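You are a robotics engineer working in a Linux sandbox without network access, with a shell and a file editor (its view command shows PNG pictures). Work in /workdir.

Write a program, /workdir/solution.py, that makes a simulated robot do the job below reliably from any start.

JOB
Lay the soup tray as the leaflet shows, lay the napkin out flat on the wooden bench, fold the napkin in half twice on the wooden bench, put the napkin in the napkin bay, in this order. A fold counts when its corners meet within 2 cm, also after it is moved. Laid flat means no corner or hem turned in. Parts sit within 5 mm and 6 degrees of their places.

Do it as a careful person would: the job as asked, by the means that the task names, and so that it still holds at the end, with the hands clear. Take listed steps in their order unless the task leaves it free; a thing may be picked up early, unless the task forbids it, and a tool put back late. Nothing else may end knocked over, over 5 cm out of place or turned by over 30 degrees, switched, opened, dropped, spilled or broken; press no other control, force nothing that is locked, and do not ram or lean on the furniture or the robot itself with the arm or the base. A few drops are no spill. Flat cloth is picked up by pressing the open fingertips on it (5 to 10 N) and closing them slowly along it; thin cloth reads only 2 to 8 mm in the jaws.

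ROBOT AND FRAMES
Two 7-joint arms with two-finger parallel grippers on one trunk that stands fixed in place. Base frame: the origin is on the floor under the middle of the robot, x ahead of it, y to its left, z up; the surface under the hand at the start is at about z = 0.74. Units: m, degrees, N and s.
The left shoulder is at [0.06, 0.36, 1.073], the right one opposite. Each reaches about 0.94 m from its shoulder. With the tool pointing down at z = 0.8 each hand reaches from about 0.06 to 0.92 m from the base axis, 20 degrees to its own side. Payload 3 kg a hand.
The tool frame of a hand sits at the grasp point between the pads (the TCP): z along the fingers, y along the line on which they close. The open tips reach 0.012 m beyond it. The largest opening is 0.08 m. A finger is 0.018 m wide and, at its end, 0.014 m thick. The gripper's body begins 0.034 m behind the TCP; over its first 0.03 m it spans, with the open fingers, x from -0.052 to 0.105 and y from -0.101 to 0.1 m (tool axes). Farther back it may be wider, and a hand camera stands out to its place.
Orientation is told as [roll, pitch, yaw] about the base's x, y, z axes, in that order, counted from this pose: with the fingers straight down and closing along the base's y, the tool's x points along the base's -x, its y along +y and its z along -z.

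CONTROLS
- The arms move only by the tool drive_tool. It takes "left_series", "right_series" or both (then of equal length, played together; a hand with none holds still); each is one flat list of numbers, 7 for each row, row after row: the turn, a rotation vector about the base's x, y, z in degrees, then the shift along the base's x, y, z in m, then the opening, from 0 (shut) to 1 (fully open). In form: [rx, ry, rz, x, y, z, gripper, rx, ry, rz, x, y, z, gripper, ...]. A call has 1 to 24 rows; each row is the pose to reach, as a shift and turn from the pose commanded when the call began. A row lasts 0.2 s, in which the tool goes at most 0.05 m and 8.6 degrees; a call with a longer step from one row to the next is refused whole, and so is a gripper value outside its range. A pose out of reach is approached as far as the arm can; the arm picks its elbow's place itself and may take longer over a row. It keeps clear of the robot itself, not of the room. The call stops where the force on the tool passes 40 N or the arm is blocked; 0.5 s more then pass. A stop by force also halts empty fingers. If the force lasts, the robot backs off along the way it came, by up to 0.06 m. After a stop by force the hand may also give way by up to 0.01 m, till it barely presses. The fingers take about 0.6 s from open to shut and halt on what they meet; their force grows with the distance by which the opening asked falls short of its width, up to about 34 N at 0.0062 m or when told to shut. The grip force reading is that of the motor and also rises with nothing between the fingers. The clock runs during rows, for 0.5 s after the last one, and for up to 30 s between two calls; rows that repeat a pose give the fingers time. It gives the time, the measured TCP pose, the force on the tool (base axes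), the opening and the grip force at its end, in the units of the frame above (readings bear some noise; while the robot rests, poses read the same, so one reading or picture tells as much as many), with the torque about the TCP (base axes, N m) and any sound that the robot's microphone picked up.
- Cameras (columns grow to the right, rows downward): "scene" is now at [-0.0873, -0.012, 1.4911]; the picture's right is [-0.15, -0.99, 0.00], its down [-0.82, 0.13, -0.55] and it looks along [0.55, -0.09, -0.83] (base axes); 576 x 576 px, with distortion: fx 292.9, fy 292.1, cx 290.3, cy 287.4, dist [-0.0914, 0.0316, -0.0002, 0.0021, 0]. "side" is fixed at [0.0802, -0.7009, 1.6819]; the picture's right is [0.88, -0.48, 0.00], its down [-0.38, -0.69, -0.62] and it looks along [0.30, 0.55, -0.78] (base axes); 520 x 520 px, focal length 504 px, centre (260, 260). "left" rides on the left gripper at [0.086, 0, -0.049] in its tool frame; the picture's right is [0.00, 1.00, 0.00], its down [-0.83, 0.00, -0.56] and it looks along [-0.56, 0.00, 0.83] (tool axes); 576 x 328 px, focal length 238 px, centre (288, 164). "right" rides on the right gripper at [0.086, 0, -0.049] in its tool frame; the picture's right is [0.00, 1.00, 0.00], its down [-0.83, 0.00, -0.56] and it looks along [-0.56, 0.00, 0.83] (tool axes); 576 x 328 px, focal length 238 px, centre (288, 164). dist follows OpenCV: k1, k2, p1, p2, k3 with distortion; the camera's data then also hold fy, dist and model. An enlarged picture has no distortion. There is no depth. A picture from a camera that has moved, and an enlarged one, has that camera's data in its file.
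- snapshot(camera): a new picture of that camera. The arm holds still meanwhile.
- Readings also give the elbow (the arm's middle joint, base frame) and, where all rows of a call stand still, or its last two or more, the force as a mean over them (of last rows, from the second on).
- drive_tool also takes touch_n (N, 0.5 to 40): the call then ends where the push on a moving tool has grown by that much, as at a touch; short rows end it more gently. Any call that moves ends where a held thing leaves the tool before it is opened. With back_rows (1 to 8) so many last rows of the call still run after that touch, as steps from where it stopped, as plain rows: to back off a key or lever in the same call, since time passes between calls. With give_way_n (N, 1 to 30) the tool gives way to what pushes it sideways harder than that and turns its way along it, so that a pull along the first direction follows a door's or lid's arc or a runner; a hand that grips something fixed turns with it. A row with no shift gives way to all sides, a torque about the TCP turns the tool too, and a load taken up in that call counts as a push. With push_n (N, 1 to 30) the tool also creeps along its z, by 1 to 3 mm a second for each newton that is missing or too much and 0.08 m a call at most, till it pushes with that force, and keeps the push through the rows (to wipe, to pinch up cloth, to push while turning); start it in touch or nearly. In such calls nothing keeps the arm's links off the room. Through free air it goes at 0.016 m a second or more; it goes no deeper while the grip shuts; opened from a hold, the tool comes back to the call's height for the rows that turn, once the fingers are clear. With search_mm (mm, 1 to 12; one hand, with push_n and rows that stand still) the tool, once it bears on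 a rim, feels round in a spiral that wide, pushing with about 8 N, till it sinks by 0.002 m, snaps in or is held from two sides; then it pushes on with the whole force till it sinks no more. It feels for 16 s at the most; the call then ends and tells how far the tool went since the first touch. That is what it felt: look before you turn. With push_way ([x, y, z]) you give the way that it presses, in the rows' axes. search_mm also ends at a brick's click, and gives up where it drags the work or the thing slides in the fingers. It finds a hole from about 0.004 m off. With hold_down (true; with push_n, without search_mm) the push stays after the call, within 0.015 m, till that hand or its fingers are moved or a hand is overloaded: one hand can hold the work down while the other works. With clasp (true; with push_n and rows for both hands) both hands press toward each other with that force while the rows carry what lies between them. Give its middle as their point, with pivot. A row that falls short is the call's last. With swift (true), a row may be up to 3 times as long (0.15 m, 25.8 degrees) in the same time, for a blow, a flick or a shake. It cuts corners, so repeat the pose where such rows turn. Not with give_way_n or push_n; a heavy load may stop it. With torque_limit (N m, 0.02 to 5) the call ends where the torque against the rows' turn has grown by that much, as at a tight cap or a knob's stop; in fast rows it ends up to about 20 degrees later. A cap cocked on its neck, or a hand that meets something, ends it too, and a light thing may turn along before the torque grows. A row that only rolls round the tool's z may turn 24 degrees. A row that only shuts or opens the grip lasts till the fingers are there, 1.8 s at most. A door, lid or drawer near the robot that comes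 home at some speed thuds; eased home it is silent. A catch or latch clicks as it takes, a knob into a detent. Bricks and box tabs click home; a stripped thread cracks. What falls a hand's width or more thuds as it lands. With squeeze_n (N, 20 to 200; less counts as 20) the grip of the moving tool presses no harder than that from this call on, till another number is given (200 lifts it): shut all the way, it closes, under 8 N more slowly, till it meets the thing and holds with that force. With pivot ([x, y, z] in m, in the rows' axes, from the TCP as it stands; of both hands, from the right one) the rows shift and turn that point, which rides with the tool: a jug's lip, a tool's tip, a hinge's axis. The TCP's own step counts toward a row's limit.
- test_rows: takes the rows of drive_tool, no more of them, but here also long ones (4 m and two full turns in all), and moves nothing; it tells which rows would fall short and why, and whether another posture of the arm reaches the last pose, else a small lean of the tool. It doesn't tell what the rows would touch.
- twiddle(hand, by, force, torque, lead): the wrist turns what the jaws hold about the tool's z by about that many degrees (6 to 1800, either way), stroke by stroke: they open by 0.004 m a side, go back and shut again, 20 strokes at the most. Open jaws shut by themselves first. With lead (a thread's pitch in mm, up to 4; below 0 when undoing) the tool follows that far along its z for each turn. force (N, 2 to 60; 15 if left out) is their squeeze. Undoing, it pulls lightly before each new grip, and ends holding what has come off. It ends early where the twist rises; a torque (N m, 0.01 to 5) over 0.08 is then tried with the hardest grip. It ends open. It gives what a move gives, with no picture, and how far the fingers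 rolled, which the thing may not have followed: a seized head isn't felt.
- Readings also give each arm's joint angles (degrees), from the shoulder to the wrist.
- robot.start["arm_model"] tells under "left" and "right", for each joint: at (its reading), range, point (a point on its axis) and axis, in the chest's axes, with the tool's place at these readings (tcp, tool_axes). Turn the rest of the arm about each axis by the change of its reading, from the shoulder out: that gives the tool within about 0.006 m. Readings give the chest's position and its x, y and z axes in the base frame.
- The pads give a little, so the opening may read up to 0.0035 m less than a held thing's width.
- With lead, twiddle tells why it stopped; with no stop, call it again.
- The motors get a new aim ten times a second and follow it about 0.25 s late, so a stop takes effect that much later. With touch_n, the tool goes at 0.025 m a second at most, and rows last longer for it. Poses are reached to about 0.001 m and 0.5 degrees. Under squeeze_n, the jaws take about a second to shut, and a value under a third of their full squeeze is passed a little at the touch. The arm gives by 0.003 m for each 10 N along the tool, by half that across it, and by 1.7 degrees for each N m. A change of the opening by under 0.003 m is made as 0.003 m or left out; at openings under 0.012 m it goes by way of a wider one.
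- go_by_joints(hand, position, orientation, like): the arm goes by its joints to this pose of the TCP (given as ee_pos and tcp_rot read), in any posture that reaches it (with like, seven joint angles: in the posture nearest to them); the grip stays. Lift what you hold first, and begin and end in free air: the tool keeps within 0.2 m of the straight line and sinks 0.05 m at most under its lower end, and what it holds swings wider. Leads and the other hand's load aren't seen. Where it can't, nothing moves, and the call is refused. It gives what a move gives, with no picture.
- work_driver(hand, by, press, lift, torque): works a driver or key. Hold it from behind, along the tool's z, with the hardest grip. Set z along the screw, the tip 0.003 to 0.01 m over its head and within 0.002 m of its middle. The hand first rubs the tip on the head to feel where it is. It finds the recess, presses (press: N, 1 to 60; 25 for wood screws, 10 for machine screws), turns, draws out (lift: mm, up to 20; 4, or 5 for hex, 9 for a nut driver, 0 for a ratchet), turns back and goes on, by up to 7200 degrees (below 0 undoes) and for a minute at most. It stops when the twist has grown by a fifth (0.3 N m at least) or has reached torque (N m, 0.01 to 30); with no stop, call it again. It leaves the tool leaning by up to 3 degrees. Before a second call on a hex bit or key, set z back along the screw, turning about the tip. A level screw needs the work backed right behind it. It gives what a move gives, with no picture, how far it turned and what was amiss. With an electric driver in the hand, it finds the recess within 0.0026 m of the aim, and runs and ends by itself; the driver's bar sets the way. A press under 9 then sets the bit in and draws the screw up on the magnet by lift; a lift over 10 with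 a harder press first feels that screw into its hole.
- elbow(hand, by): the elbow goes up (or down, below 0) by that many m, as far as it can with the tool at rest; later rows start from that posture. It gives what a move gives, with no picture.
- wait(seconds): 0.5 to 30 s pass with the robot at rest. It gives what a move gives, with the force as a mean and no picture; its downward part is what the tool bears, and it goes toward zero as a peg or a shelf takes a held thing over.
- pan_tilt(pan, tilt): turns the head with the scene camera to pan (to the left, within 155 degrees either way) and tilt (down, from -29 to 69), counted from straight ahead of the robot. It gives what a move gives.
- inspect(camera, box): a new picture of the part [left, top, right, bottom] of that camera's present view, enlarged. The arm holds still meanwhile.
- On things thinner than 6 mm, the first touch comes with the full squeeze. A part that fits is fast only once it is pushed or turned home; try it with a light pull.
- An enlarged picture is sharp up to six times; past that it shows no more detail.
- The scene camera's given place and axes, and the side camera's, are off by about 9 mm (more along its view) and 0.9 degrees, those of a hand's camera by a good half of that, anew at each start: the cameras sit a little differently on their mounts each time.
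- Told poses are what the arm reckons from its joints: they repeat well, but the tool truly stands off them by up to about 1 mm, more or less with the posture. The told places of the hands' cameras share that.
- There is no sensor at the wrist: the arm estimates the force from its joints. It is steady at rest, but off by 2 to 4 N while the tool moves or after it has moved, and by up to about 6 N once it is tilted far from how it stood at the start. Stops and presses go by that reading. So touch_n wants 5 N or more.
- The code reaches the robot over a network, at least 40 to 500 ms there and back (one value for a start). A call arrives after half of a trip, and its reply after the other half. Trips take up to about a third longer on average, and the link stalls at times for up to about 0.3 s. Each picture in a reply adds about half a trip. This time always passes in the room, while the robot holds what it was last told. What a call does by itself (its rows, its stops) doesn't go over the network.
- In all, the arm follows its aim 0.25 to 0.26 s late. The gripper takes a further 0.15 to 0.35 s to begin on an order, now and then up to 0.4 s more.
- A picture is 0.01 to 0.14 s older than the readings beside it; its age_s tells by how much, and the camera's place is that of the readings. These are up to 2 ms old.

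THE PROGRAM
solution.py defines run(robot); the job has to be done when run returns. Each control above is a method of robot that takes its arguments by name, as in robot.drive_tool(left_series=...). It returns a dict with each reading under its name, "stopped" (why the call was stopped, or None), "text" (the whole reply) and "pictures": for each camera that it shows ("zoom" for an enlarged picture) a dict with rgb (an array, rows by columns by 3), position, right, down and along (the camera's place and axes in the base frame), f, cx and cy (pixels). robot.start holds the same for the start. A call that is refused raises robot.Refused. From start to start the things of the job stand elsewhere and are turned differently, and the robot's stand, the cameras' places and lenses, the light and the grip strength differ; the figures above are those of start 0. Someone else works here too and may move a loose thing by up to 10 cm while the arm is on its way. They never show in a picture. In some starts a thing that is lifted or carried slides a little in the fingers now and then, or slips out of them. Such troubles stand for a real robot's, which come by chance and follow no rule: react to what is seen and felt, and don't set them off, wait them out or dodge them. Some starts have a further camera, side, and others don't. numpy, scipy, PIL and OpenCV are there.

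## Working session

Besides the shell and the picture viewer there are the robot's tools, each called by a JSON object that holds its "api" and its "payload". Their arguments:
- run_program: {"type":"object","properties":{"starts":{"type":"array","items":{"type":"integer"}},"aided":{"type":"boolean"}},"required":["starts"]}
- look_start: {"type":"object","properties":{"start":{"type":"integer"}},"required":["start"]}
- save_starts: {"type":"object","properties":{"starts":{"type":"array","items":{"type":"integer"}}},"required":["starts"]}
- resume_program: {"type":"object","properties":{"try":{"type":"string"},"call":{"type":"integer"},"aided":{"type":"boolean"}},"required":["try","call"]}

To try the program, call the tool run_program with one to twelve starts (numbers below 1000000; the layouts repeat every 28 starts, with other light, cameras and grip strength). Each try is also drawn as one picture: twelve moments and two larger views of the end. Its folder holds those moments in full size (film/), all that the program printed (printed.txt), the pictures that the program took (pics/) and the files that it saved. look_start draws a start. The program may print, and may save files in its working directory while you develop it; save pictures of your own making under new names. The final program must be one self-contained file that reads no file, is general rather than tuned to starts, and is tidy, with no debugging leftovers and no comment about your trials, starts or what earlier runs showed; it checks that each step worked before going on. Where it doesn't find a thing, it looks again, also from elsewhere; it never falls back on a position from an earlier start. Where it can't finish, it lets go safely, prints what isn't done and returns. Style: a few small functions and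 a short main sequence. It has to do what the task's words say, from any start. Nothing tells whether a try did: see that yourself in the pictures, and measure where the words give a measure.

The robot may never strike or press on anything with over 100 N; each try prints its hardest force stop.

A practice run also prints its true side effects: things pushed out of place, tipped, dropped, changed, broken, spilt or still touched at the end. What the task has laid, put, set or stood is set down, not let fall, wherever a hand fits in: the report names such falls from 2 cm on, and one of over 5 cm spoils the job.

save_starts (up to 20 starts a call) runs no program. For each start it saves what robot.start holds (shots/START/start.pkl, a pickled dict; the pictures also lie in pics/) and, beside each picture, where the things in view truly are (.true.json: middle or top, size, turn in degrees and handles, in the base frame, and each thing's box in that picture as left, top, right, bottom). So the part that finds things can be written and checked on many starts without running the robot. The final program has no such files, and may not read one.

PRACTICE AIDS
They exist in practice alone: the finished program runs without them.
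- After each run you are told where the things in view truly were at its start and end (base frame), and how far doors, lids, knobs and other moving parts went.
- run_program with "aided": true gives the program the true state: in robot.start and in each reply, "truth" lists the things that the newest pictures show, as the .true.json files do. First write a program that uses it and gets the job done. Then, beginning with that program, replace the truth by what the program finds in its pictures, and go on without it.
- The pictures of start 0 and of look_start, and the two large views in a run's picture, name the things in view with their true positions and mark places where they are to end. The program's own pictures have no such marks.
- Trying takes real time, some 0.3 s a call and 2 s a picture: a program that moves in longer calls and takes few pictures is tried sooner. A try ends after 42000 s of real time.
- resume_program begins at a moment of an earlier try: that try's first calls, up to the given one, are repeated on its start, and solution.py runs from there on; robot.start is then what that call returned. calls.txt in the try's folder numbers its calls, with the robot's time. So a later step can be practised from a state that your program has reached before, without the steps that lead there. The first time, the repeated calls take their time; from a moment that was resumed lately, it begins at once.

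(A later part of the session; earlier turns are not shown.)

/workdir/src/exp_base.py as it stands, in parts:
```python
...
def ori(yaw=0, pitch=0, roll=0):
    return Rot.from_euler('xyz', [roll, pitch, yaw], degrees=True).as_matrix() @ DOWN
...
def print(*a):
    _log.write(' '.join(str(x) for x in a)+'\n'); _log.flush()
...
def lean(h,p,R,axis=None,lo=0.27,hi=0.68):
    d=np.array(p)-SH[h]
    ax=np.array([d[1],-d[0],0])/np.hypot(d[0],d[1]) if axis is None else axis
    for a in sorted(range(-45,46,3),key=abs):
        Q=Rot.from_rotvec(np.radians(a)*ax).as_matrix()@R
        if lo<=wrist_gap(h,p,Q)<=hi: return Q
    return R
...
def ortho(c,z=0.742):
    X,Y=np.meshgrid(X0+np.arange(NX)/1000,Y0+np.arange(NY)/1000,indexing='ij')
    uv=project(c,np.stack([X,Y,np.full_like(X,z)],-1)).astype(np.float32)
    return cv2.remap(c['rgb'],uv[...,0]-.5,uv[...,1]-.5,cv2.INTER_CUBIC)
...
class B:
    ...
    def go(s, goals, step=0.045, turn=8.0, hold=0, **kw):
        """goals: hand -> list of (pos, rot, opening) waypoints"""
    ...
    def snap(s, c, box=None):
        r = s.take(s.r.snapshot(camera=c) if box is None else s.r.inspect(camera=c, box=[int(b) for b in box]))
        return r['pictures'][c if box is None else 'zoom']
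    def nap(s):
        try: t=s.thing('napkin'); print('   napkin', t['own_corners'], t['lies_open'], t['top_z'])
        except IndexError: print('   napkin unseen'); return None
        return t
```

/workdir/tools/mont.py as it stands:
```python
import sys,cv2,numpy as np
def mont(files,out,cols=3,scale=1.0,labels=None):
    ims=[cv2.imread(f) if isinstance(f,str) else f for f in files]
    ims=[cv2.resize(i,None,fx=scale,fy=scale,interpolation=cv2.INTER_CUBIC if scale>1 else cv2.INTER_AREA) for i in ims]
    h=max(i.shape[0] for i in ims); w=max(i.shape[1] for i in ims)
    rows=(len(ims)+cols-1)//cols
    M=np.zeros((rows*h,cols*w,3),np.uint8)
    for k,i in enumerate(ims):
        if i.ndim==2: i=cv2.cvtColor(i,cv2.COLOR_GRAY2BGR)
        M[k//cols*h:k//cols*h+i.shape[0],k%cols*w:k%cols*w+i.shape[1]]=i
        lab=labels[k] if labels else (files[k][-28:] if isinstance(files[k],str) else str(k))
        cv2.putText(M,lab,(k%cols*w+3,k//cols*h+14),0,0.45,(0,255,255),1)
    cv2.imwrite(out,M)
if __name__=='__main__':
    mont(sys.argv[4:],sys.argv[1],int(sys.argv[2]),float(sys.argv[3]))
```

{"api": "run_program", "payload": {"starts": [0,1,3,4,6,7], "aided": true}}

```text
start 0: the program ran to its end; ended at 131 s after 59 calls; force stops 0; side effects: none; picture: runs/006_start0/film.png
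truly, at the start (base frame, m): soup tray middle [0.437, -0.112, 0.751], turned 179.0 degrees; straw bowl stand middle [0.308, -0.379, 0.762], turned -90.0 degrees; clay soup bowl middle [0.313, -0.507, 0.781], turned -90.0 degrees; soup bowl lid middle [0.423, -0.463, 0.771], turned -90.0 degrees; sauce dish middle [0.555, -0.424, 0.767], turned -90.0 degrees; sauce dish middle [0.556, -0.514, 0.767], turned -90.0 degrees; sauce dish middle [0.459, -0.584, 0.762], turned 88.0 degrees; cork coaster middle [0.414, -0.359, 0.757], turned -90.0 degrees; red clay tumbler middle [0.498, -0.358, 0.786], turned -90.0 degrees; salt shaker middle [0.662, -0.369, 0.769], turned -43.0 degrees; napkin middle [0.795, 0.342, 0.754], its own corners [[0.754, 0.314, 0.741], [0.715, 0.382, 0.741], [0.784, 0.447, 0.75], [0.878, 0.253, 0.741]], 35% lying open; wooden bench top [0.63, -0.1, 0.74], turned -90.0 degrees; napkin bay top [0.499, -0.066, 0.746], turned 179.0 degrees; tray leaflet middle [0.782, -0.052, 0.873], turned -92.0 degrees; table ware board middle [0.42, -0.445, 0.745], turned -90.0 degrees
truly, at the end (base frame, m): soup tray middle [0.437, -0.114, 0.751], turned 180.0 degrees; straw bowl stand middle [0.308, -0.379, 0.762], turned -90.0 degrees; clay soup bowl middle [0.313, -0.507, 0.781], turned -90.0 degrees; soup bowl lid middle [0.423, -0.463, 0.771], turned -90.0 degrees; sauce dish middle [0.555, -0.424, 0.767], turned -90.0 degrees; sauce dish middle [0.556, -0.514, 0.767], turned -90.0 degrees; sauce dish middle [0.459, -0.584, 0.762], turned 88.0 degrees; cork coaster middle [0.414, -0.359, 0.757], turned -90.0 degrees; red clay tumbler middle [0.498, -0.358, 0.786], turned -90.0 degrees; salt shaker middle [0.662, -0.369, 0.769], turned -43.0 degrees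; napkin middle [0.475, 0.227, 0.751], its own corners [[0.581, 0.167, 0.741], [0.394, 0.212, 0.785], [0.386, 0.332, 0.747], [0.466, 0.121, 0.741]], 36% lying open; wooden bench top [0.63, -0.1, 0.74], turned -90.0 degrees; napkin bay top [0.499, -0.067, 0.746], turned 180.0 degrees; tray leaflet middle [0.782, -0.052, 0.873], turned -92.0 degrees

start 1: the program ran to its end; ended at 134 s after 59 calls; force stops 0; side effects: none; picture: runs/006_start1/film.png
truly, at the start (base frame, m): soup tray middle [0.436, -0.153, 0.751], turned -178.0 degrees; straw bowl stand middle [0.281, -0.448, 0.762], turned -131.0 degrees; clay soup bowl middle [0.294, -0.688, 0.777], turned -140.0 degrees; soup bowl lid middle [0.443, -0.563, 0.771], turned -90.0 degrees; sauce dish middle [0.644, -0.555, 0.757], turned 13.0 degrees; sauce dish middle [0.577, -0.662, 0.767], turned 66.0 degrees; sauce dish middle [0.498, -0.635, 0.767], turned -90.0 degrees; cork coaster middle [0.43, -0.409, 0.754], turned 9.0 degrees; red clay tumbler middle [0.518, -0.459, 0.786], turned -90.0 degrees; salt shaker middle [0.656, -0.468, 0.769], turned -126.0 degrees; napkin middle [0.785, 0.268, 0.756], its own corners [[0.752, 0.24, 0.741], [0.739, 0.266, 0.772], [0.724, 0.328, 0.741], [0.876, 0.213, 0.741]], 28% lying open; wooden bench top [0.63, -0.2, 0.74], turned -90.0 degrees; napkin bay top [0.497, -0.105, 0.746], turned -178.0 degrees; tray leaflet middle [0.78, -0.171, 0.873], turned -90.0 degrees; table ware board middle [0.44, -0.545, 0.745], turned -90.0 degrees
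truly, at the end (base frame, m): soup tray middle [0.436, -0.153, 0.751], turned -178.0 degrees; straw bowl stand middle [0.281, -0.448, 0.762], turned -131.0 degrees; clay soup bowl middle [0.294, -0.688, 0.777], turned -140.0 degrees; soup bowl lid middle [0.443, -0.563, 0.771], turned -90.0 degrees; sauce dish middle [0.644, -0.555, 0.757], turned 13.0 degrees; sauce dish middle [0.577, -0.662, 0.767], turned 66.0 degrees; sauce dish middle [0.498, -0.635, 0.767], turned -90.0 degrees; cork coaster middle [0.43, -0.409, 0.754], turned 9.0 degrees; red clay tumbler middle [0.518, -0.459, 0.786], turned -90.0 degrees; salt shaker middle [0.656, -0.468, 0.769], turned -126.0 degrees; napkin middle [0.565, 0.272, 0.747], its own corners [[0.582, 0.076, 0.741], [0.464, 0.277, 0.779], [0.613, 0.395, 0.741], [0.462, 0.292, 0.746]], 40% lying open; wooden bench top [0.63, -0.2, 0.74], turned -90.0 degrees; napkin bay top [0.497, -0.105, 0.746], turned -178.0 degrees

start 3: the program ran to its end; ended at 112 s after 59 calls; force stops 0; side effects: none; picture: runs/006_start3/film.png
truly, at the start (base frame, m): soup tray middle [0.492, -0.069, 0.751], turned -87.0 degrees; straw bowl stand middle [0.356, -0.434, 0.762], turned 20.0 degrees; clay soup bowl middle [0.339, -0.6, 0.781], turned -91.0 degrees; soup bowl lid middle [0.493, -0.513, 0.771], turned -90.0 degrees; sauce dish middle [0.715, -0.531, 0.757], turned -73.0 degrees; sauce dish middle [0.625, -0.565, 0.767], turned -90.0 degrees; sauce dish middle [0.548, -0.585, 0.767], turned -90.0 degrees; cork coaster middle [0.484, -0.409, 0.757], turned -90.0 degrees; red clay tumbler middle [0.7, -0.407, 0.776], turned 179.0 degrees; salt shaker middle [0.556, -0.427, 0.779], turned 12.0 degrees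; napkin middle [0.81, 0.344, 0.754], its own corners [[0.778, 0.307, 0.741], [0.721, 0.362, 0.741], [0.821, 0.453, 0.741], [0.91, 0.265, 0.741]], 38% lying open; wooden bench top [0.68, -0.15, 0.74], turned -90.0 degrees; napkin bay top [0.442, -0.009, 0.746], turned -87.0 degrees; table ware board middle [0.49, -0.495, 0.745], turned -90.0 degrees; tray leaflet middle [0.817, -0.114, 0.873], turned -82.0 degrees
truly, at the end (base frame, m): soup tray middle [0.492, -0.069, 0.751], turned -87.0 degrees; straw bowl stand middle [0.356, -0.434, 0.762], turned 20.0 degrees; clay soup bowl middle [0.339, -0.6, 0.781], turned -91.0 degrees; soup bowl lid middle [0.493, -0.513, 0.771], turned -90.0 degrees; sauce dish middle [0.715, -0.531, 0.757], turned -73.0 degrees; sauce dish middle [0.625, -0.565, 0.767], turned -90.0 degrees; sauce dish middle [0.548, -0.585, 0.767], turned -90.0 degrees; cork coaster middle [0.484, -0.409, 0.757], turned -90.0 degrees; red clay tumbler middle [0.7, -0.407, 0.776], turned 179.0 degrees; salt shaker middle [0.556, -0.427, 0.779], turned 12.0 degrees; napkin middle [0.538, 0.457, 0.75], its own corners [[0.534, 0.38, 0.759], [0.483, 0.556, 0.73], [0.725, 0.505, 0.741], [0.443, 0.475, 0.741]], 34% lying open; wooden bench top [0.68, -0.15, 0.74], turned -90.0 degrees; napkin bay top [0.442, -0.009, 0.746], turned -87.0 degrees

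start 4: the program ran to its end; ended at 120 s after 59 calls; force stops 0; side effects: none; picture: runs/006_start4/film.png
truly, at the start (base frame, m): soup tray middle [0.407, -0.07, 0.751], turned -90.0 degrees; straw bowl stand middle [0.328, -0.379, 0.762], turned -90.0 degrees; clay soup bowl middle [0.306, -0.55, 0.781], turned -68.0 degrees; soup bowl lid middle [0.443, -0.463, 0.771], turned -90.0 degrees; sauce dish middle [0.556, -0.407, 0.767], turned 140.0 degrees; sauce dish middle [0.575, -0.515, 0.767], turned -90.0 degrees; sauce dish middle [0.447, -0.589, 0.757], turned -46.0 degrees; cork coaster middle [0.434, -0.359, 0.757], turned -90.0 degrees; red clay tumbler middle [0.669, -0.376, 0.776], turned 114.0 degrees; salt shaker middle [0.671, -0.511, 0.769], turned -133.0 degrees; napkin middle [0.813, 0.383, 0.757], its own corners [[0.787, 0.36, 0.741], [0.762, 0.388, 0.758], [0.759, 0.452, 0.742], [0.905, 0.324, 0.741]], 28% lying open; wooden bench top [0.63, -0.1, 0.74], turned -90.0 degrees; napkin bay top [0.361, -0.008, 0.746], turned -90.0 degrees; tray leaflet middle [0.731, -0.099, 0.873], turned -91.0 degrees; table ware board middle [0.44, -0.445, 0.745], turned -90.0 degrees
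truly, at the end (base frame, m): soup tray middle [0.407, -0.077, 0.751], turned -90.0 degrees; straw bowl stand middle [0.328, -0.379, 0.762], turned -90.0 degrees; clay soup bowl middle [0.306, -0.55, 0.781], turned -68.0 degrees; soup bowl lid middle [0.443, -0.463, 0.771], turned -90.0 degrees; sauce dish middle [0.556, -0.407, 0.767], turned 140.0 degrees; sauce dish middle [0.575, -0.515, 0.767], turned -90.0 degrees; sauce dish middle [0.447, -0.589, 0.757], turned -46.0 degrees; cork coaster middle [0.434, -0.359, 0.757], turned -90.0 degrees; red clay tumbler middle [0.669, -0.376, 0.776], turned 114.0 degrees; salt shaker middle [0.671, -0.511, 0.769], turned -133.0 degrees; napkin middle [0.582, 0.377, 0.751], its own corners [[0.534, 0.238, 0.741], [0.47, 0.437, 0.75], [0.552, 0.448, 0.774], [0.491, 0.359, 0.741]], 34% lying open; wooden bench top [0.63, -0.1, 0.74], turned -90.0 degrees; napkin bay top [0.36, -0.014, 0.746], turned -90.0 degrees; tray leaflet middle [0.731, -0.099, 0.873], turned -91.0 degrees

start 6: the program ran to its end; ended at 130 s after 53 calls; force stops 1, the hardest at 56 N; side effects: none; picture: runs/006_start6/film.png
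truly, at the start (base frame, m): soup tray middle [0.454, -0.077, 0.751], turned -97.0 degrees; straw bowl stand middle [0.269, -0.413, 0.762], turned -96.0 degrees; clay soup bowl middle [0.304, -0.546, 0.781], turned -171.0 degrees; soup bowl lid middle [0.432, -0.456, 0.771], turned -88.0 degrees; sauce dish middle [0.563, -0.413, 0.767], turned -88.0 degrees; sauce dish middle [0.541, -0.547, 0.767], turned -50.0 degrees; sauce dish middle [0.429, -0.552, 0.767], turned -81.0 degrees; cork coaster middle [0.42, -0.352, 0.757], turned -88.0 degrees; red clay tumbler middle [0.504, -0.349, 0.786], turned -88.0 degrees; salt shaker middle [0.664, -0.412, 0.769], turned 148.0 degrees; napkin middle [0.834, 0.411, 0.758], its own corners [[0.805, 0.379, 0.741], [0.777, 0.456, 0.78], [0.783, 0.482, 0.741], [0.909, 0.354, 0.741]], 26% lying open; wooden bench top [0.63, -0.1, 0.74], turned -90.0 degrees; napkin bay top [0.414, -0.01, 0.746], turned -97.0 degrees; tray leaflet middle [0.785, -0.052, 0.873], turned -101.0 degrees; table ware board middle [0.429, -0.438, 0.745], turned -88.0 degrees
truly, at the end (base frame, m): soup tray middle [0.454, -0.077, 0.751], turned -97.0 degrees; straw bowl stand middle [0.269, -0.413, 0.762], turned -96.0 degrees; clay soup bowl middle [0.304, -0.546, 0.781], turned -171.0 degrees; soup bowl lid middle [0.432, -0.456, 0.771], turned -88.0 degrees; sauce dish middle [0.563, -0.413, 0.767], turned -88.0 degrees; sauce dish middle [0.541, -0.547, 0.767], turned -50.0 degrees; sauce dish middle [0.429, -0.552, 0.767], turned -81.0 degrees; cork coaster middle [0.42, -0.352, 0.757], turned -88.0 degrees; red clay tumbler middle [0.504, -0.349, 0.786], turned -88.0 degrees; salt shaker middle [0.664, -0.412, 0.769], turned 148.0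 degrees; napkin middle [0.474, 0.259, 0.75], its own corners [[0.6, 0.201, 0.754], [0.378, 0.248, 0.76], [0.394, 0.16, 0.741], [0.405, 0.247, 0.767]], 26% lying open; wooden bench top [0.63, -0.1, 0.74], turned -90.0 degrees; napkin bay top [0.414, -0.01, 0.746], turned -97.0 degrees; tray leaflet middle [0.785, -0.052, 0.873], turned -101.0 degrees

start 7: the program ran to its end; ended at 162 s after 59 calls; force stops 0; side effects: none; picture: runs/006_start7/film.png
truly, at the start (base frame, m): soup tray middle [0.43, -0.229, 0.751], turned 174.0 degrees; straw bowl stand middle [0.281, -0.474, 0.762], turned -120.0 degrees; clay soup bowl middle [0.307, -0.649, 0.781], turned 22.0 degrees; soup bowl lid middle [0.443, -0.563, 0.771], turned -90.0 degrees; sauce dish middle [0.636, -0.483, 0.757], turned 121.0 degrees; sauce dish middle [0.575, -0.615, 0.767], turned -90.0 degrees; sauce dish middle [0.498, -0.635, 0.767], turned -90.0 degrees; cork coaster middle [0.407, -0.458, 0.757], turned 45.0 degrees; red clay tumbler middle [0.518, -0.459, 0.786], turned -90.0 degrees; salt shaker middle [0.671, -0.554, 0.769], turned 79.0 degrees; napkin middle [0.759, 0.253, 0.754], its own corners [[0.721, 0.243, 0.741], [0.693, 0.318, 0.745], [0.721, 0.322, 0.746], [0.822, 0.145, 0.741]], 29% lying open; wooden bench top [0.63, -0.2, 0.74], turned -90.0 degrees; napkin bay top [0.497, -0.188, 0.746], turned 174.0 degrees; table ware board middle [0.44, -0.545, 0.745], turned -90.0 degrees; tray leaflet middle [0.753, -0.102, 0.873], turned -92.0 degrees
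truly, at the end (base frame, m): soup tray middle [0.43, -0.229, 0.751], turned 174.0 degrees; straw bowl stand middle [0.281, -0.474, 0.762], turned -120.0 degrees; clay soup bowl middle [0.307, -0.649, 0.781], turned 22.0 degrees; soup bowl lid middle [0.443, -0.563, 0.771], turned -90.0 degrees; sauce dish middle [0.636, -0.483, 0.757], turned 121.0 degrees; sauce dish middle [0.575, -0.615, 0.767], turned -90.0 degrees; sauce dish middle [0.498, -0.635, 0.767], turned -90.0 degrees; cork coaster middle [0.407, -0.458, 0.757], turned 45.0 degrees; red clay tumbler middle [0.518, -0.459, 0.786], turned -90.0 degrees; salt shaker middle [0.671, -0.554, 0.769], turned 79.0 degrees; napkin middle [0.524, 0.298, 0.744], its own corners [[0.591, 0.131, 0.744], [0.593, 0.381, 0.751], [0.433, 0.477, 0.741], [0.359, 0.184, 0.742]], 76% lying open; wooden bench top [0.63, -0.2, 0.74], turned -90.0 degrees; napkin bay top [0.497, -0.188, 0.746], turned 174.0 degrees; tray leaflet middle [0.753, -0.102, 0.873], turned -92.0 degrees
```

```bash
cd /workdir; ls runs/006_start0; cut -c1-250 runs/006_start0/log.txt; python3 - <<'E'
import sys,glob; sys.path.insert(0,'tools')
from mont import *
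fs=[];lb=[]
for d in sorted(glob.glob('runs/006_*')):
    for k in range(1,5):
        i=cv2.imread(f'{d}/o{k}.png'); fs.append(i[250:880,80:750] if i is not None else np.zeros((10,10,3),np.uint8)); lb.append(d[-6:]+' %d'%k)
mont(fs,'view/a.png',4,0.48,lb)
E
```

```text
calls.txt
film
film.png
log.txt
o1.pkl
o1.png
o2.pkl
o2.png
o3.pkl
o3.png
o4.pkl
o4.png
pics
printed.txt
solution.py
   napkin [[0.754, 0.314, 0.741], [0.715, 0.382, 0.741], [0.784, 0.447, 0.75], [0.878, 0.253, 0.741]] 0.35 0.789
go 2.0 (real 3.4) None ('left', [0.7349, 0.3425, 0.9496], [-0.1, 0.3, 0.0], [0.9, 0.1, -1.3], 0.08, 0.1) ('right', [0.3991, -0.2003, 1.1003], [0.0, -0.2, 0.0], [0.7, -0.4, -0.7], 0.08, 0.1) []
go 3.6 (real 5.8) None ('left', [0.7652, 0.3816, 0.7659], [-0.1, -0.4, 0.0], [0.7, -1.9, -0.4], 0.04, 0.0) []
go 8.1 (real 24.6) None ('left', [0.7667, 0.3804, 0.7542], [0.1, -0.7, -0.3], [-0.3, -2.9, 7.5], 0.003, 27.2) []
go 14.2 (real 27.8) None ('left', [0.3674, 0.3609, 0.972], [0.2, 15.0, 0.4], [-0.2, -0.2, -0.4], 0.003, 27.3) []
go 16.7 (real 12.6) None ('left', [0.6771, 0.3616, 0.7712], [-0.2, 0.5, 0.3], [-0.8, -0.2, -0.1], 0.003, 27.2) []
go 19.8 (real 9.6) None ('left', [0.6813, 0.359, 0.8989], [-0.2, 0.5, 0.3], [1.1, -0.4, -1.9], 0.0559, 0.0) []
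go 21.6 (real 2.5) None ('left', [0.5402, 0.3601, 1.1], [0.1, 24.6, -0.3], [-0.2, -0.4, -0.9], 0.0799, 0.2) []
   napkin [[0.439, 0.332, 0.75], [0.609, 0.314, 0.755], [0.726, 0.446, 0.741], [0.501, 0.358, 0.741]] 0.36 0.779
pts [0.467 0.33 ] [0.467 0.33 ]
go 26.1 (real 5.3) None ('right', [0.4666, 0.3298, 0.9498], [0.0, -0.1, 59.9], [0.8, -0.3, -0.2], 0.08, 0.0) ('left', [0.45, 0.5099, 1.0998], [0.0, 0.1, 0.2], [0.4, -1.5, -1.2], 0.0799, 0.1) []
go 27.6 (real 3.1) None ('right', [0.4673, 0.3311, 0.7619], [0.2, -8.9, 59.9], [1.0, 0.2, -1.1], 0.044, 0.1) []
go 30.4 (real 12.3) None ('right', [0.4689, 0.3329, 0.7545], [-0.1, -9.2, 60.2], [1.6, 1.7, 6.1], 0.0019, 33.6) []
go 32.0 (real 7.5) None ('right', [0.4653, 0.1297, 0.7743], [-0.1, -8.9, 60.2], [0.1, 1.4, -0.1], 0.0019, 34.0) []
go 33.3 (real 6.4) None ('left', [0.4705, 0.4396, 1.0008], [-0.1, 20.1, -0.3], [-1.5, -2.3, 1.0], 0.0799, 0.0) []
pl [0.596 0.367]
go 35.5 (real 9.1) None ('left', [0.5955, 0.3665, 0.7603], [0.1, 0.1, 0.3], [0.3, 0.0, 0.4], 0.0437, 0.1) []
go 40.8 (real 25.0) None ('left', [0.5964, 0.3669, 0.7531], [0.2, -0.1, 0.5], [-0.8, 0.3, 8.4], 0.0017, 33.5) []
{'right': True, 'left': True}
go 44.0 (real 15.4) None ('left', [0.3393, 0.496, 1.0964], [-0.2, 0.3, 0.0], [1.3, -1.0, -1.2], 0.0017, 34.2) ('right', [0.3408, 0.2243, 1.0998], [-0.1, 0.1, 59.9], [0.3, 0.3, 0.0], 0.0019, 34.3) []
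   napkin [[0.32, 0.205, 1.09], [0.286, 0.361, 0.894], [0.337, 0.514, 1.063], [0.31, 0.355, 0.901]] 0.21 1.108
go 48.2 (real 19.3) None ('left', [0.5989, 0.4964, 0.7759], [-0.1, -0.3, 0.0], [-0.5, 0.1, 0.3], 0.0017, 34.1) ('right', [0.5996, 0.2234, 0.7752], [-2.4, -11.6, 60.3], [0.0, -0.4, -0.2], 0.0019, 34.0) []
go 50.1 (real 6.7) None ('left', [0.6099, 0.4967, 0.8798], [0.0, 0.2, 0.0], [-0.4, 0.2, -0.6], 0.0396, 0.1) ('right', [0.6101, 0.2234, 0.8798], [-2.7, -11.7, 60.3], [-0.5, -0.6, -1.3], 0.0401, 0.0) []
go 53.0 (real 3.8) None ('right', [0.4003, 0.0009, 1.0503], [-0.4, -0.1, 60.0], [-0.1, -0.5, -0.1], 0.0401, 0.1) []
go 54.7 (real 2.1) None ('left', [0.5403, 0.36, 1.0997], [0.1, 24.9, -0.1], [0.9, 0.2, -0.7], 0.08, 0.1) []
   napkin [[0.559, 0.191, 0.742], [0.411, 0.342, 0.741], [0.612, 0.531, 0.741], [0.428, 0.34, 0.741]] 0.41 0.772
pts [0.441 0.348] [0.441 0.349]
go 58.6 (real 4.8) None ('right', [0.4399, 0.3479, 0.9491], [0.1, -0.2, 59.9], [-0.1, 0.2, 0.2], 0.0401, 0.0) ('left', [0.4502, 0.5101, 1.1], [0.0, 0.0, 0.0], [-0.1, -0.8, -1.8], 0.08, 0.1) []
go 61.1 (real 5.1) None ('right', [0.4411, 0.3482, 0.7613], [-0.1, -9.1, 60.0], [1.3, -0.3, -0.9], 0.0442, 0.1) []
go 70.1 (real 35.7) None ('right', [0.4426, 0.3501, 0.7547], [-0.3, -9.2, 60.2], [1.7, -0.8, 6.8], 0.0071, 6.6) []
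go 71.7 (real 8.2) None ('right', [0.4395, 0.1485, 0.7738], [0.0, -9.2, 60.2], [0.4, 0.6, -1.3], 0.0065, 4.8) []
go 72.8 (real 4.9) None ('left', [0.4699, 0.4395, 1.0007], [0.0, 20.1, -0.1], [2.1, 0.3, 0.6], 0.08, 0.1) []
pl [0.428 0.342]
go 75.1 (real 10.1) None ('left', [0.4274, 0.3422, 0.7597], [0.1, 0.2, 0.0], [2.3, -1.1, -0.1], 0.044, 0.0) []
go 78.5 (real 18.0) None ('left', [0.4284, 0.3424, 0.7538], [-0.3, -0.1, -0.1], [0.2, -1.0, 8.0], 0.0014, 33.6) []
{'right': True, 'left': True}
go 81.0 (real 13.8) None ('left', [0.3387, 0.4599, 1.0978], [0.1, -0.2, 0.1], [1.3, -0.1, -0.7], 0.0014, 34.0) ('right', [0.3408, 0.2602, 1.1], [0.3, 0.1, 59.8], [-0.2, 0.1, -1.2], 0.0065, 4.7) []
   napkin [[0.334, 0.203, 0.848], [0.336, 0.26, 1.113], [0.306, 0.5, 1.052], [0.331, 0.245, 1.101]] 0.17 1.116
go 84.4 (real 15.5) None ('left', [0.5999, 0.4599, 0.7739], [0.2, 0.4, -0.3], [-0.1, -0.8, -1.3], 0.0014, 34.1) ('right', [0.5998, 0.2593, 0.7746], [-4.3, -20.5, 60.9], [0.0, 0.3, -1.4], 0.0064, 4.2) []
go 86.4 (real 7.1) None ('left', [0.6097, 0.4607, 0.8811], [0.1, -0.2, 0.1], [0.5, -1.1, -0.6], 0.0404, 0.2) ('right', [0.6097, 0.2602, 0.8796], [-4.3, -20.5, 60.9], [-0.1, -0.4, -0.7], 0.04, 0.1) []
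go 89.0 (real 3.5) None ('right', [0.4, -0.0, 1.0502], [-0.3, -0.2, 59.8], [-0.8, 0.2, -0.7], 0.04, 0.0) []
go 90.7 (real 2.0) None ('left', [0.5407, 0.3602, 1.0999], [0.0, 24.5, 0.0], [0.1, -0.4, -0.6], 0.08, 0.1) []
   napkin [[0.348, 0.216, 0.746], [0.646, 0.243, 0.751], [0.582, 0.516, 0.759], [0.613, 0.243, 0.756]] 0.49 0.761
pts [0.389 0.239] [0.389 0.239]
go 93.5 (real 3.1) None ('right', [0.3884, 0.2391, 0.9505], [-0.1, 0.2, 59.8], [-0.7, -0.4, 0.1], 0.04, 0.0) ('left', [0.4498, 0.5095, 1.0999], [-0.1, 0.6, 0.2], [0.6, -1.5, 0.7], 0.08, 0.0) []
go 95.2 (real 3.4) None ('right', [0.3895, 0.2391, 0.7597], [0.1, -0.3, 60.2], [1.3, -1.5, -0.3], 0.044, 0.1) []
go 103.8 (real 36.0) None ('right', [0.3904, 0.2397, 0.7534], [-0.1, -0.4, 60.0], [2.3, -1.0, 6.8], 0.0046, 4.7) []
go 105.3 (real 12.5) None ('right', [0.3878, 0.0388, 0.776], [0.1, -0.4, 60.1], [0.5, 0.9, 1.1], 0.0044, 4.4) []
go 106.5 (real 7.7) None ('left', [0.4698, 0.4392, 1.0001], [0.3, 19.7, 0.1], [1.1, -2.1, -0.4], 0.08, 0.0) []
pl [0.428 0.344]
go 108.6 (real 13.7) None ('left', [0.428, 0.3447, 0.7603], [0.0, 0.4, -0.1], [-0.8, -0.6, -1.0], 0.044, 0.0) []
go 116.4 (real 49.9) None ('left', [0.4274, 0.3443, 0.7543], [-0.3, -0.1, -0.3], [1.4, -1.5, 2.3], 0.0, 12.3) []
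{'right': True, 'left': False}
go 119.1 (real 16.0) None ('left', [0.3402, 0.5111, 1.0981], [0.2, 0.2, 0.2], [1.7, -0.9, -1.1], 0.0, 12.8) ('right', [0.3403, 0.2096, 1.0999], [0.1, -0.1, 60.0], [-0.4, 0.2, -1.0], 0.0042, 3.3) []
   napkin [[0.322, 0.172, 1.094], [0.335, 0.202, 0.844], [0.348, 0.289, 0.741], [0.33, 0.198, 0.88]] 0.11 1.107
go 123.2 (real 21.9) None ('left', [0.6006, 0.5095, 0.7748], [0.1, 0.0, -0.1], [0.0, -1.2, -1.3], 0.0, 12.9) ('right', [0.5991, 0.2109, 0.7748], [-2.2, -8.8, 60.3], [0.0, -0.8, 0.6], 0.0042, 3.2) []
go 126.5 (real 9.8) None ('left', [0.6103, 0.5109, 0.8803], [-0.2, 0.0, -0.1], [0.7, -0.9, -1.2], 0.04, 0.1) ('right', [0.6109, 0.2097, 0.8801], [-2.2, -8.8, 60.3], [-0.5, 0.3, -0.8], 0.0402, 0.1) []
go 128.8 (real 3.4) None ('right', [0.3998, -0.0004, 1.0499], [0.0, -0.1, 60.0], [0.6, -0.2, -1.2], 0.0402, 0.0) []
go 130.9 (real 2.7) None ('left', [0.5399, 0.3597, 1.0998], [0.3, 24.9, -0.1], [-0.8, -0.6, 0.4], 0.0798, 0.0) []
   napkin [[0.581, 0.167, 0.741], [0.394, 0.212, 0.785], [0.386, 0.332, 0.747], [0.466, 0.121, 0.741]] 0.36 0.788
```

View /workdir/view/a.png

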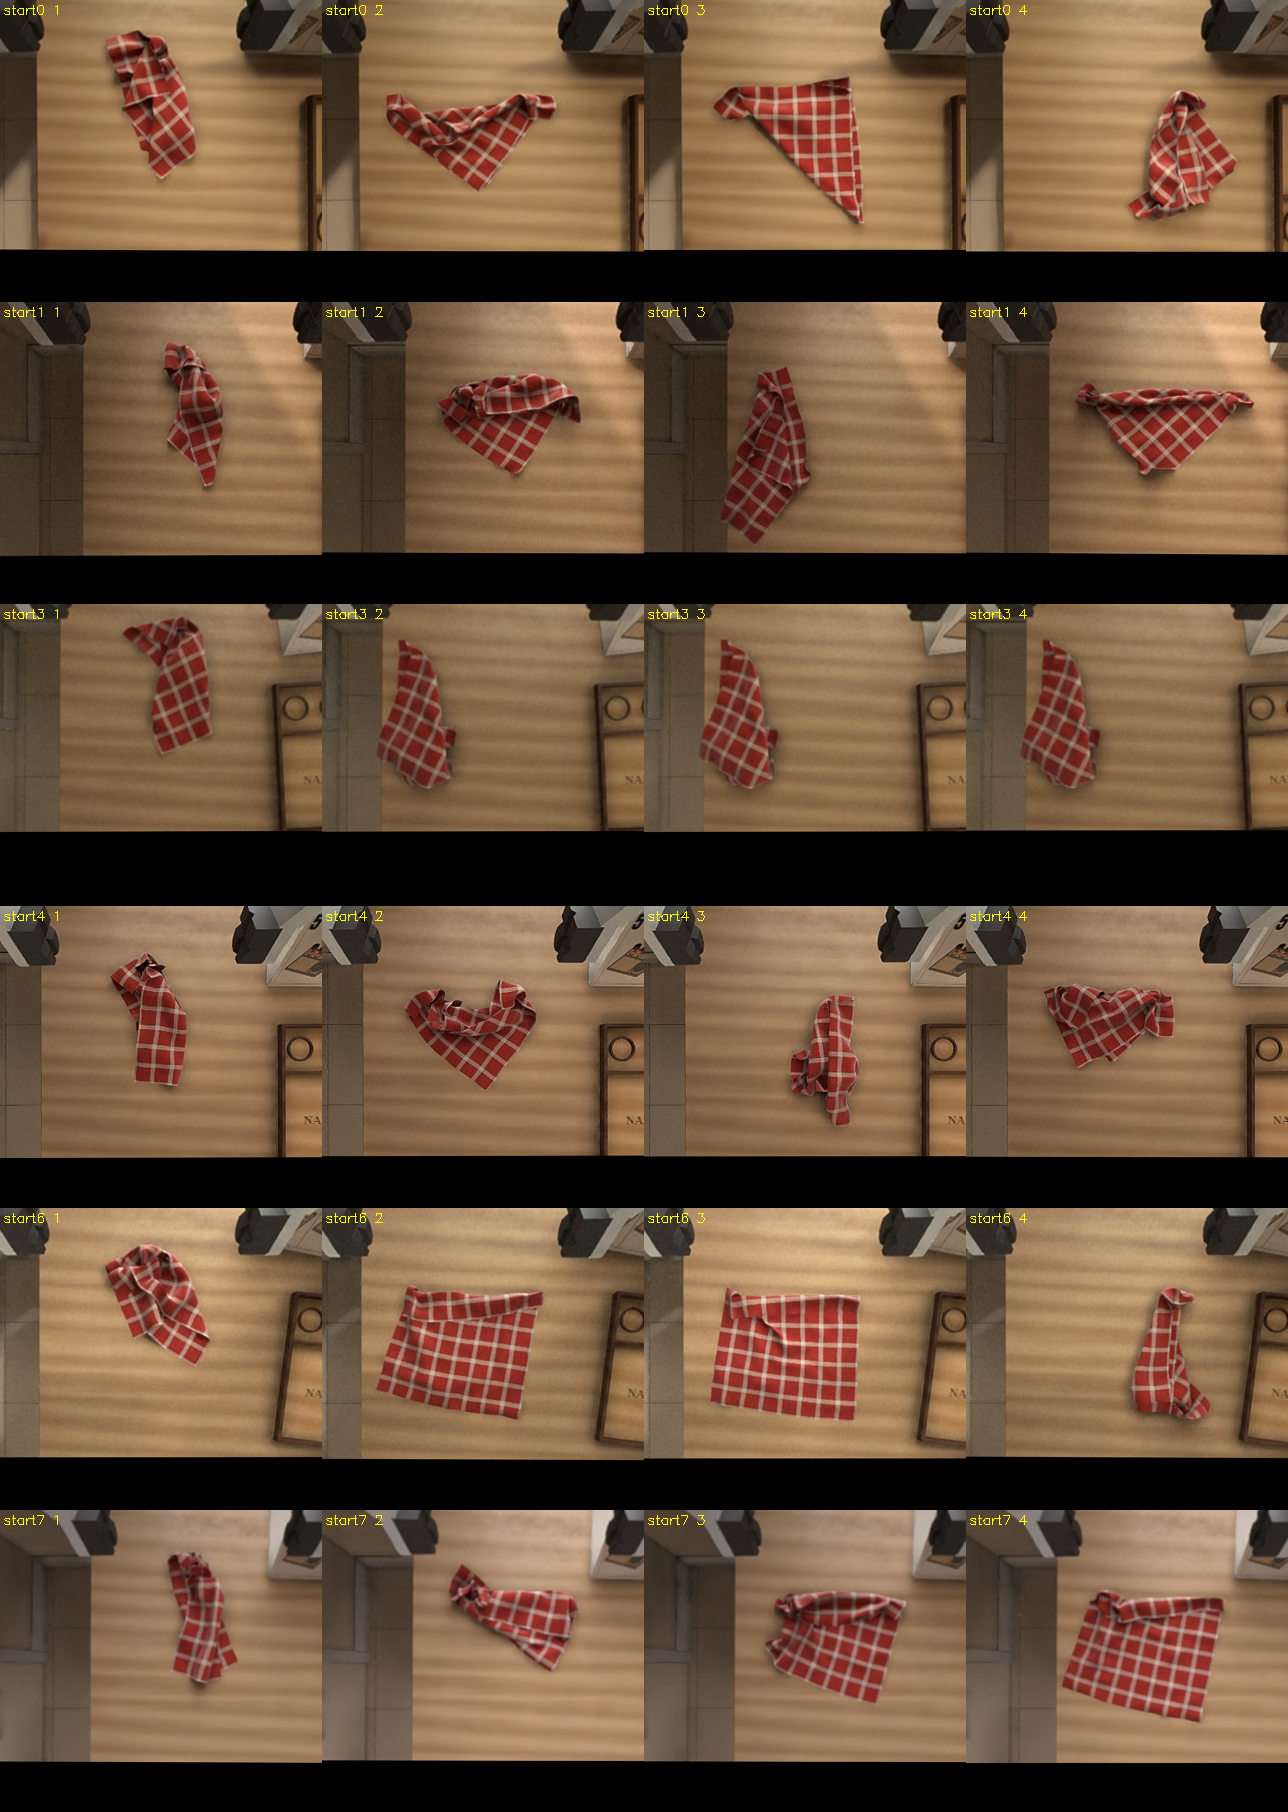

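```bash
cd /workdir; grep -n -e napkin -e stopped -e SHORT -e "'right': " -e pts runs/006_start6/log.txt | cut -c1-330; grep -n snapshot runs/006_start6/calls.txt | head; python3 - <<'E'
import cv2
i=cv2.imread('runs/006_start6/o2.png')[380:750,170:580]
cv2.imwrite('view/a.png',cv2.resize(i,None,fx=2,fy=2,interpolation=cv2.INTER_CUBIC))
E
```

```text
1:   napkin [[0.805, 0.379, 0.741], [0.777, 0.456, 0.78], [0.783, 0.482, 0.741], [0.909, 0.354, 0.741]] 0.26 0.807
9:   napkin [[0.472, 0.262, 0.741], [0.667, 0.398, 0.764], [0.609, 0.411, 0.742], [0.528, 0.39, 0.742]] 0.35 0.784
10:pts [0.505 0.27 ] [0.565 0.378]
19:{'right': True, 'left': True}
21:   napkin [[0.324, 0.23, 1.072], [0.38, 0.241, 0.828], [0.465, 0.469, 0.868], [0.317, 0.485, 1.073]] 0.2 1.101
26:   napkin [[0.597, 0.209, 0.741], [0.361, 0.261, 0.743], [0.423, 0.556, 0.744], [0.576, 0.502, 0.745]] 0.75 0.764
27:pts [0.392 0.283] [0.437 0.523]
33:{'right': True, 'left': True}
35:   napkin [[0.334, 0.226, 0.821], [0.314, 0.221, 1.07], [0.321, 0.487, 1.07], [0.38, 0.517, 0.846]] 0.14 1.096
40:   napkin [[0.356, 0.23, 0.741], [0.581, 0.226, 0.743], [0.579, 0.505, 0.742], [0.393, 0.531, 0.741]] 0.79 0.763
41:pts [0.382 0.254] [0.416 0.504]
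46:go 118.4 (real 12.9) stopped in row 5 (left hand): the force on the tool passed its limit at 56 N (the readings are from after the stop); the commanded pose is now the measured one ('left', [0.4158, 0.5045, 0.7531], [-0.5, 0.1, -0.1], [0.2, -0.2, 6.7], 0.0308, 0.1) []
47:{'right': True, 'left': True}
49:   napkin [[0.322, 0.209, 1.097], [0.355, 0.282, 0.833], [0.288, 0.218, 0.787], [0.354, 0.316, 0.86]] 0.1 1.102
54:   napkin [[0.6, 0.201, 0.754], [0.378, 0.248, 0.76], [0.394, 0.16, 0.741], [0.405, 0.247, 0.767]] 0.26 0.782
8:8 32.5 s snapshot
14:14 46.8 s snapshot
18:18 56.6 s snapshot
20:20 60.6 s snapshot
21:21 60.7 s snapshot
25:25 67.5 s snapshot
32:32 94.4 s snapshot
34:34 97.7 s snapshot
35:35 97.8 s snapshot
39:39 105.4 s snapshot
```

View /workdir/view/a.png

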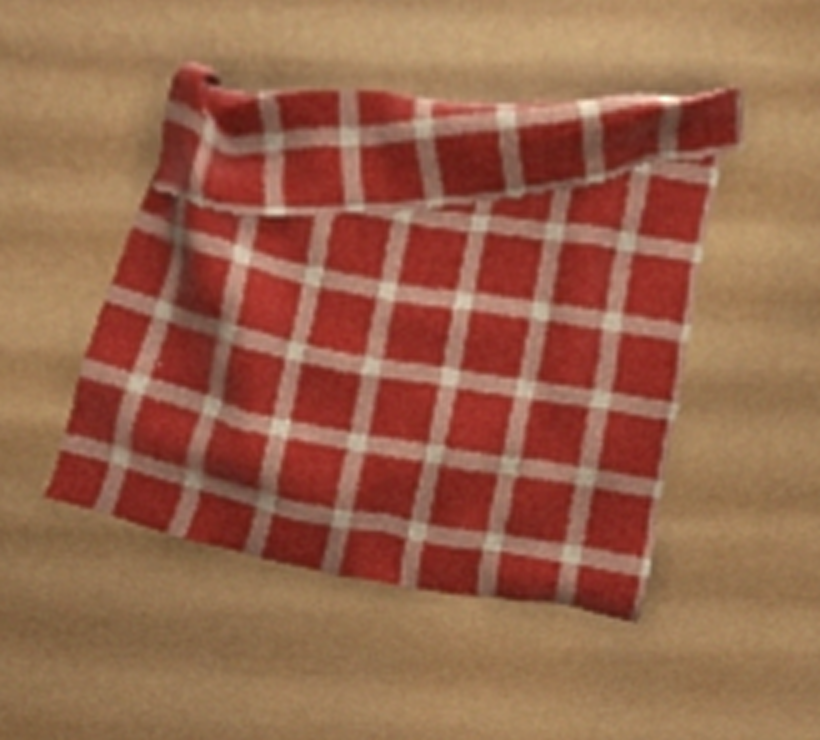

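```bash
cd /workdir
cat > src/e4.py <<'E'
Z=0.74
def P(h,p,yaw,o=None,pitch=0): return (p,lean(h,p,ori(yaw,pitch)),o)
def pinch(b,pts,o=0.5,z=0.7520,rows=5):
    g={}
    for h,(xy,yaw) in pts.items():
        p=[xy[0],xy[1],Z+0.02]; R=ori(yaw); R=lean(h,p,R,R[:,1],lo=0.24,hi=0.70)
        g[h]=[([xy[0],xy[1],Z+0.07],R,o),(p,R,o)]
    b.go(g,hold=1)
    b.go({h:[([*pts[h][0],z],)] for h in pts},rows=2)
    b.go({h:[([*pts[h][0],z],None,0)] for h in pts},rows=rows,hold=1)
    return {h:b.now[h+'_gripper_width']>0.0006 for h in pts}
N=[0]
def look(b,xy,z=1.10):
    b.go({'left':[([xy[0]+0.08,xy[1],z],ori(0,25),1)]})
    c=b.snap('left'); t=b.nap(); im=ortho(c)
    N[0]+=1; cv2.imwrite('o%d.png'%N[0],im[::-1,::-1,::-1])
    return t
def way(*ws): return {h:[k[h] for k in ws] for h in ('left','right')}
def unit(v): return v/np.linalg.norm(v)
def ang(v): return np.degrees(np.arctan2(v[1],v[0]))
def run(robot):
    b=B(robot); b.snap('left'); t=b.nap(); xf=0.24; y0=0.38
    K=np.array(t['own_corners'])[:,:2]; A,Bc=K[1],K[2]
    u=unit(Bc-A); n=np.array([u[1],-u[0]]); yaw=ang(n)
    pr=A+0.03*u+0.008*n; pl=Bc-0.03*u+0.008*n
    b.go({'right':[([pr[0],pr[1],0.95],ori(yaw))],'left':[P('left',[pl[0],pl[1],0.95],yaw)]})
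    print(pinch(b,{'right':(pr,yaw),'left':(pl,yaw)}))
    b.snap('left'); b.snap('right')
    w=0.118
    def both(x,z,o=None): return {'left':P('left',[x,y0+w,z],0,o),'right':P('right',[x,y0-w,z],0,o)}
    b.go(way(both(0.5,0.95),both(0.6,1.08)),hold=2)
    b.snap('scene',[40,60,260,280]); b.nap()
    b.go(way(both(0.63,1.05),both(0.55,0.92),both(0.32,0.765)))
    b.go(way(both(0.32,0.765,0.5),both(0.32,0.85)),rows=3)
    b.go({'right':[([0.4,0.0,1.05],ori(0))]})
    t=look(b,(0.46,y0))
    for du,dn,dy,o,z in [(0.03,0.008,0,.5,.752),(0.025,0.0,0,.4,.752),(0.02,0.008,0,.3,.752),(0.012,0.012,45,.4,.752),(0.018,0.018,45,.4,.753),(0.008,0.008,-45,.5,.752),(0.02,0.005,90,.5,.752),(0.03,0.008,0,.5,.7535)]:
        K=np.array(b.nap()['own_corners'])[:,:2]; A,Bc=K[1],K[2]
        u=unit(Bc-A); n=np.array([u[1],-u[0]]); yaw=ang(n)
        p=Bc-du*u+dn*n
        print('TEST',du,dn,dy,o,z,pinch(b,{'left':(p,yaw-dy)},o,z))
        b.snap('left')
        b.go({'left':[([*p,0.80],)]}); b.nap()
        b.go({'left':[([*p,0.76],),(None,None,0.5),([*p,0.82],)]},rows=3)
    look(b,(0.46,y0))
E
cat src/exp_base.py src/e4.py > solution.py
```

```text
(no output)
```

{"api": "resume_program", "payload": {"try": "006_start6", "call": 25, "aided": true}}

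```text
start 6: the program ran to its end; ended at 186 s after 64 calls; force stops 15, the hardest at 85 N; side effects: none; picture: runs/007_start6/film.png
truly, at the start (base frame, m): soup tray middle [0.454, -0.077, 0.751], turned -97.0 degrees; straw bowl stand middle [0.269, -0.413, 0.762], turned -96.0 degrees; clay soup bowl middle [0.304, -0.546, 0.781], turned -171.0 degrees; soup bowl lid middle [0.432, -0.456, 0.771], turned -88.0 degrees; sauce dish middle [0.563, -0.413, 0.767], turned -88.0 degrees; sauce dish middle [0.541, -0.547, 0.767], turned -50.0 degrees; sauce dish middle [0.429, -0.552, 0.767], turned -81.0 degrees; cork coaster middle [0.42, -0.352, 0.757], turned -88.0 degrees; red clay tumbler middle [0.504, -0.349, 0.786], turned -88.0 degrees; salt shaker middle [0.664, -0.412, 0.769], turned 148.0 degrees; napkin middle [0.834, 0.411, 0.758], its own corners [[0.805, 0.379, 0.741], [0.777, 0.456, 0.78], [0.783, 0.482, 0.741], [0.909, 0.354, 0.741]], 26% lying open; wooden bench top [0.63, -0.1, 0.74], turned -90.0 degrees; napkin bay top [0.414, -0.01, 0.746], turned -97.0 degrees; tray leaflet middle [0.785, -0.052, 0.873], turned -101.0 degrees; table ware board middle [0.429, -0.438, 0.745], turned -88.0 degrees
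truly, at the end (base frame, m): soup tray middle [0.454, -0.077, 0.751], turned -97.0 degrees; straw bowl stand middle [0.269, -0.413, 0.762], turned -96.0 degrees; clay soup bowl middle [0.304, -0.546, 0.781], turned -171.0 degrees; soup bowl lid middle [0.432, -0.456, 0.771], turned -88.0 degrees; sauce dish middle [0.563, -0.413, 0.767], turned -88.0 degrees; sauce dish middle [0.541, -0.547, 0.767], turned -50.0 degrees; sauce dish middle [0.429, -0.552, 0.767], turned -81.0 degrees; cork coaster middle [0.42, -0.352, 0.757], turned -88.0 degrees; red clay tumbler middle [0.504, -0.349, 0.786], turned -88.0 degrees; salt shaker middle [0.664, -0.412, 0.769], turned 148.0 degrees; napkin middle [0.394, 0.437, 0.742], its own corners [[0.557, 0.292, 0.741], [0.25, 0.296, 0.742], [0.248, 0.583, 0.75], [0.525, 0.592, 0.74]], 93% lying open; wooden bench top [0.63, -0.1, 0.74], turned -90.0 degrees; napkin bay top [0.414, -0.01, 0.746], turned -97.0 degrees; tray leaflet middle [0.785, -0.052, 0.873], turned -101.0 degrees
```

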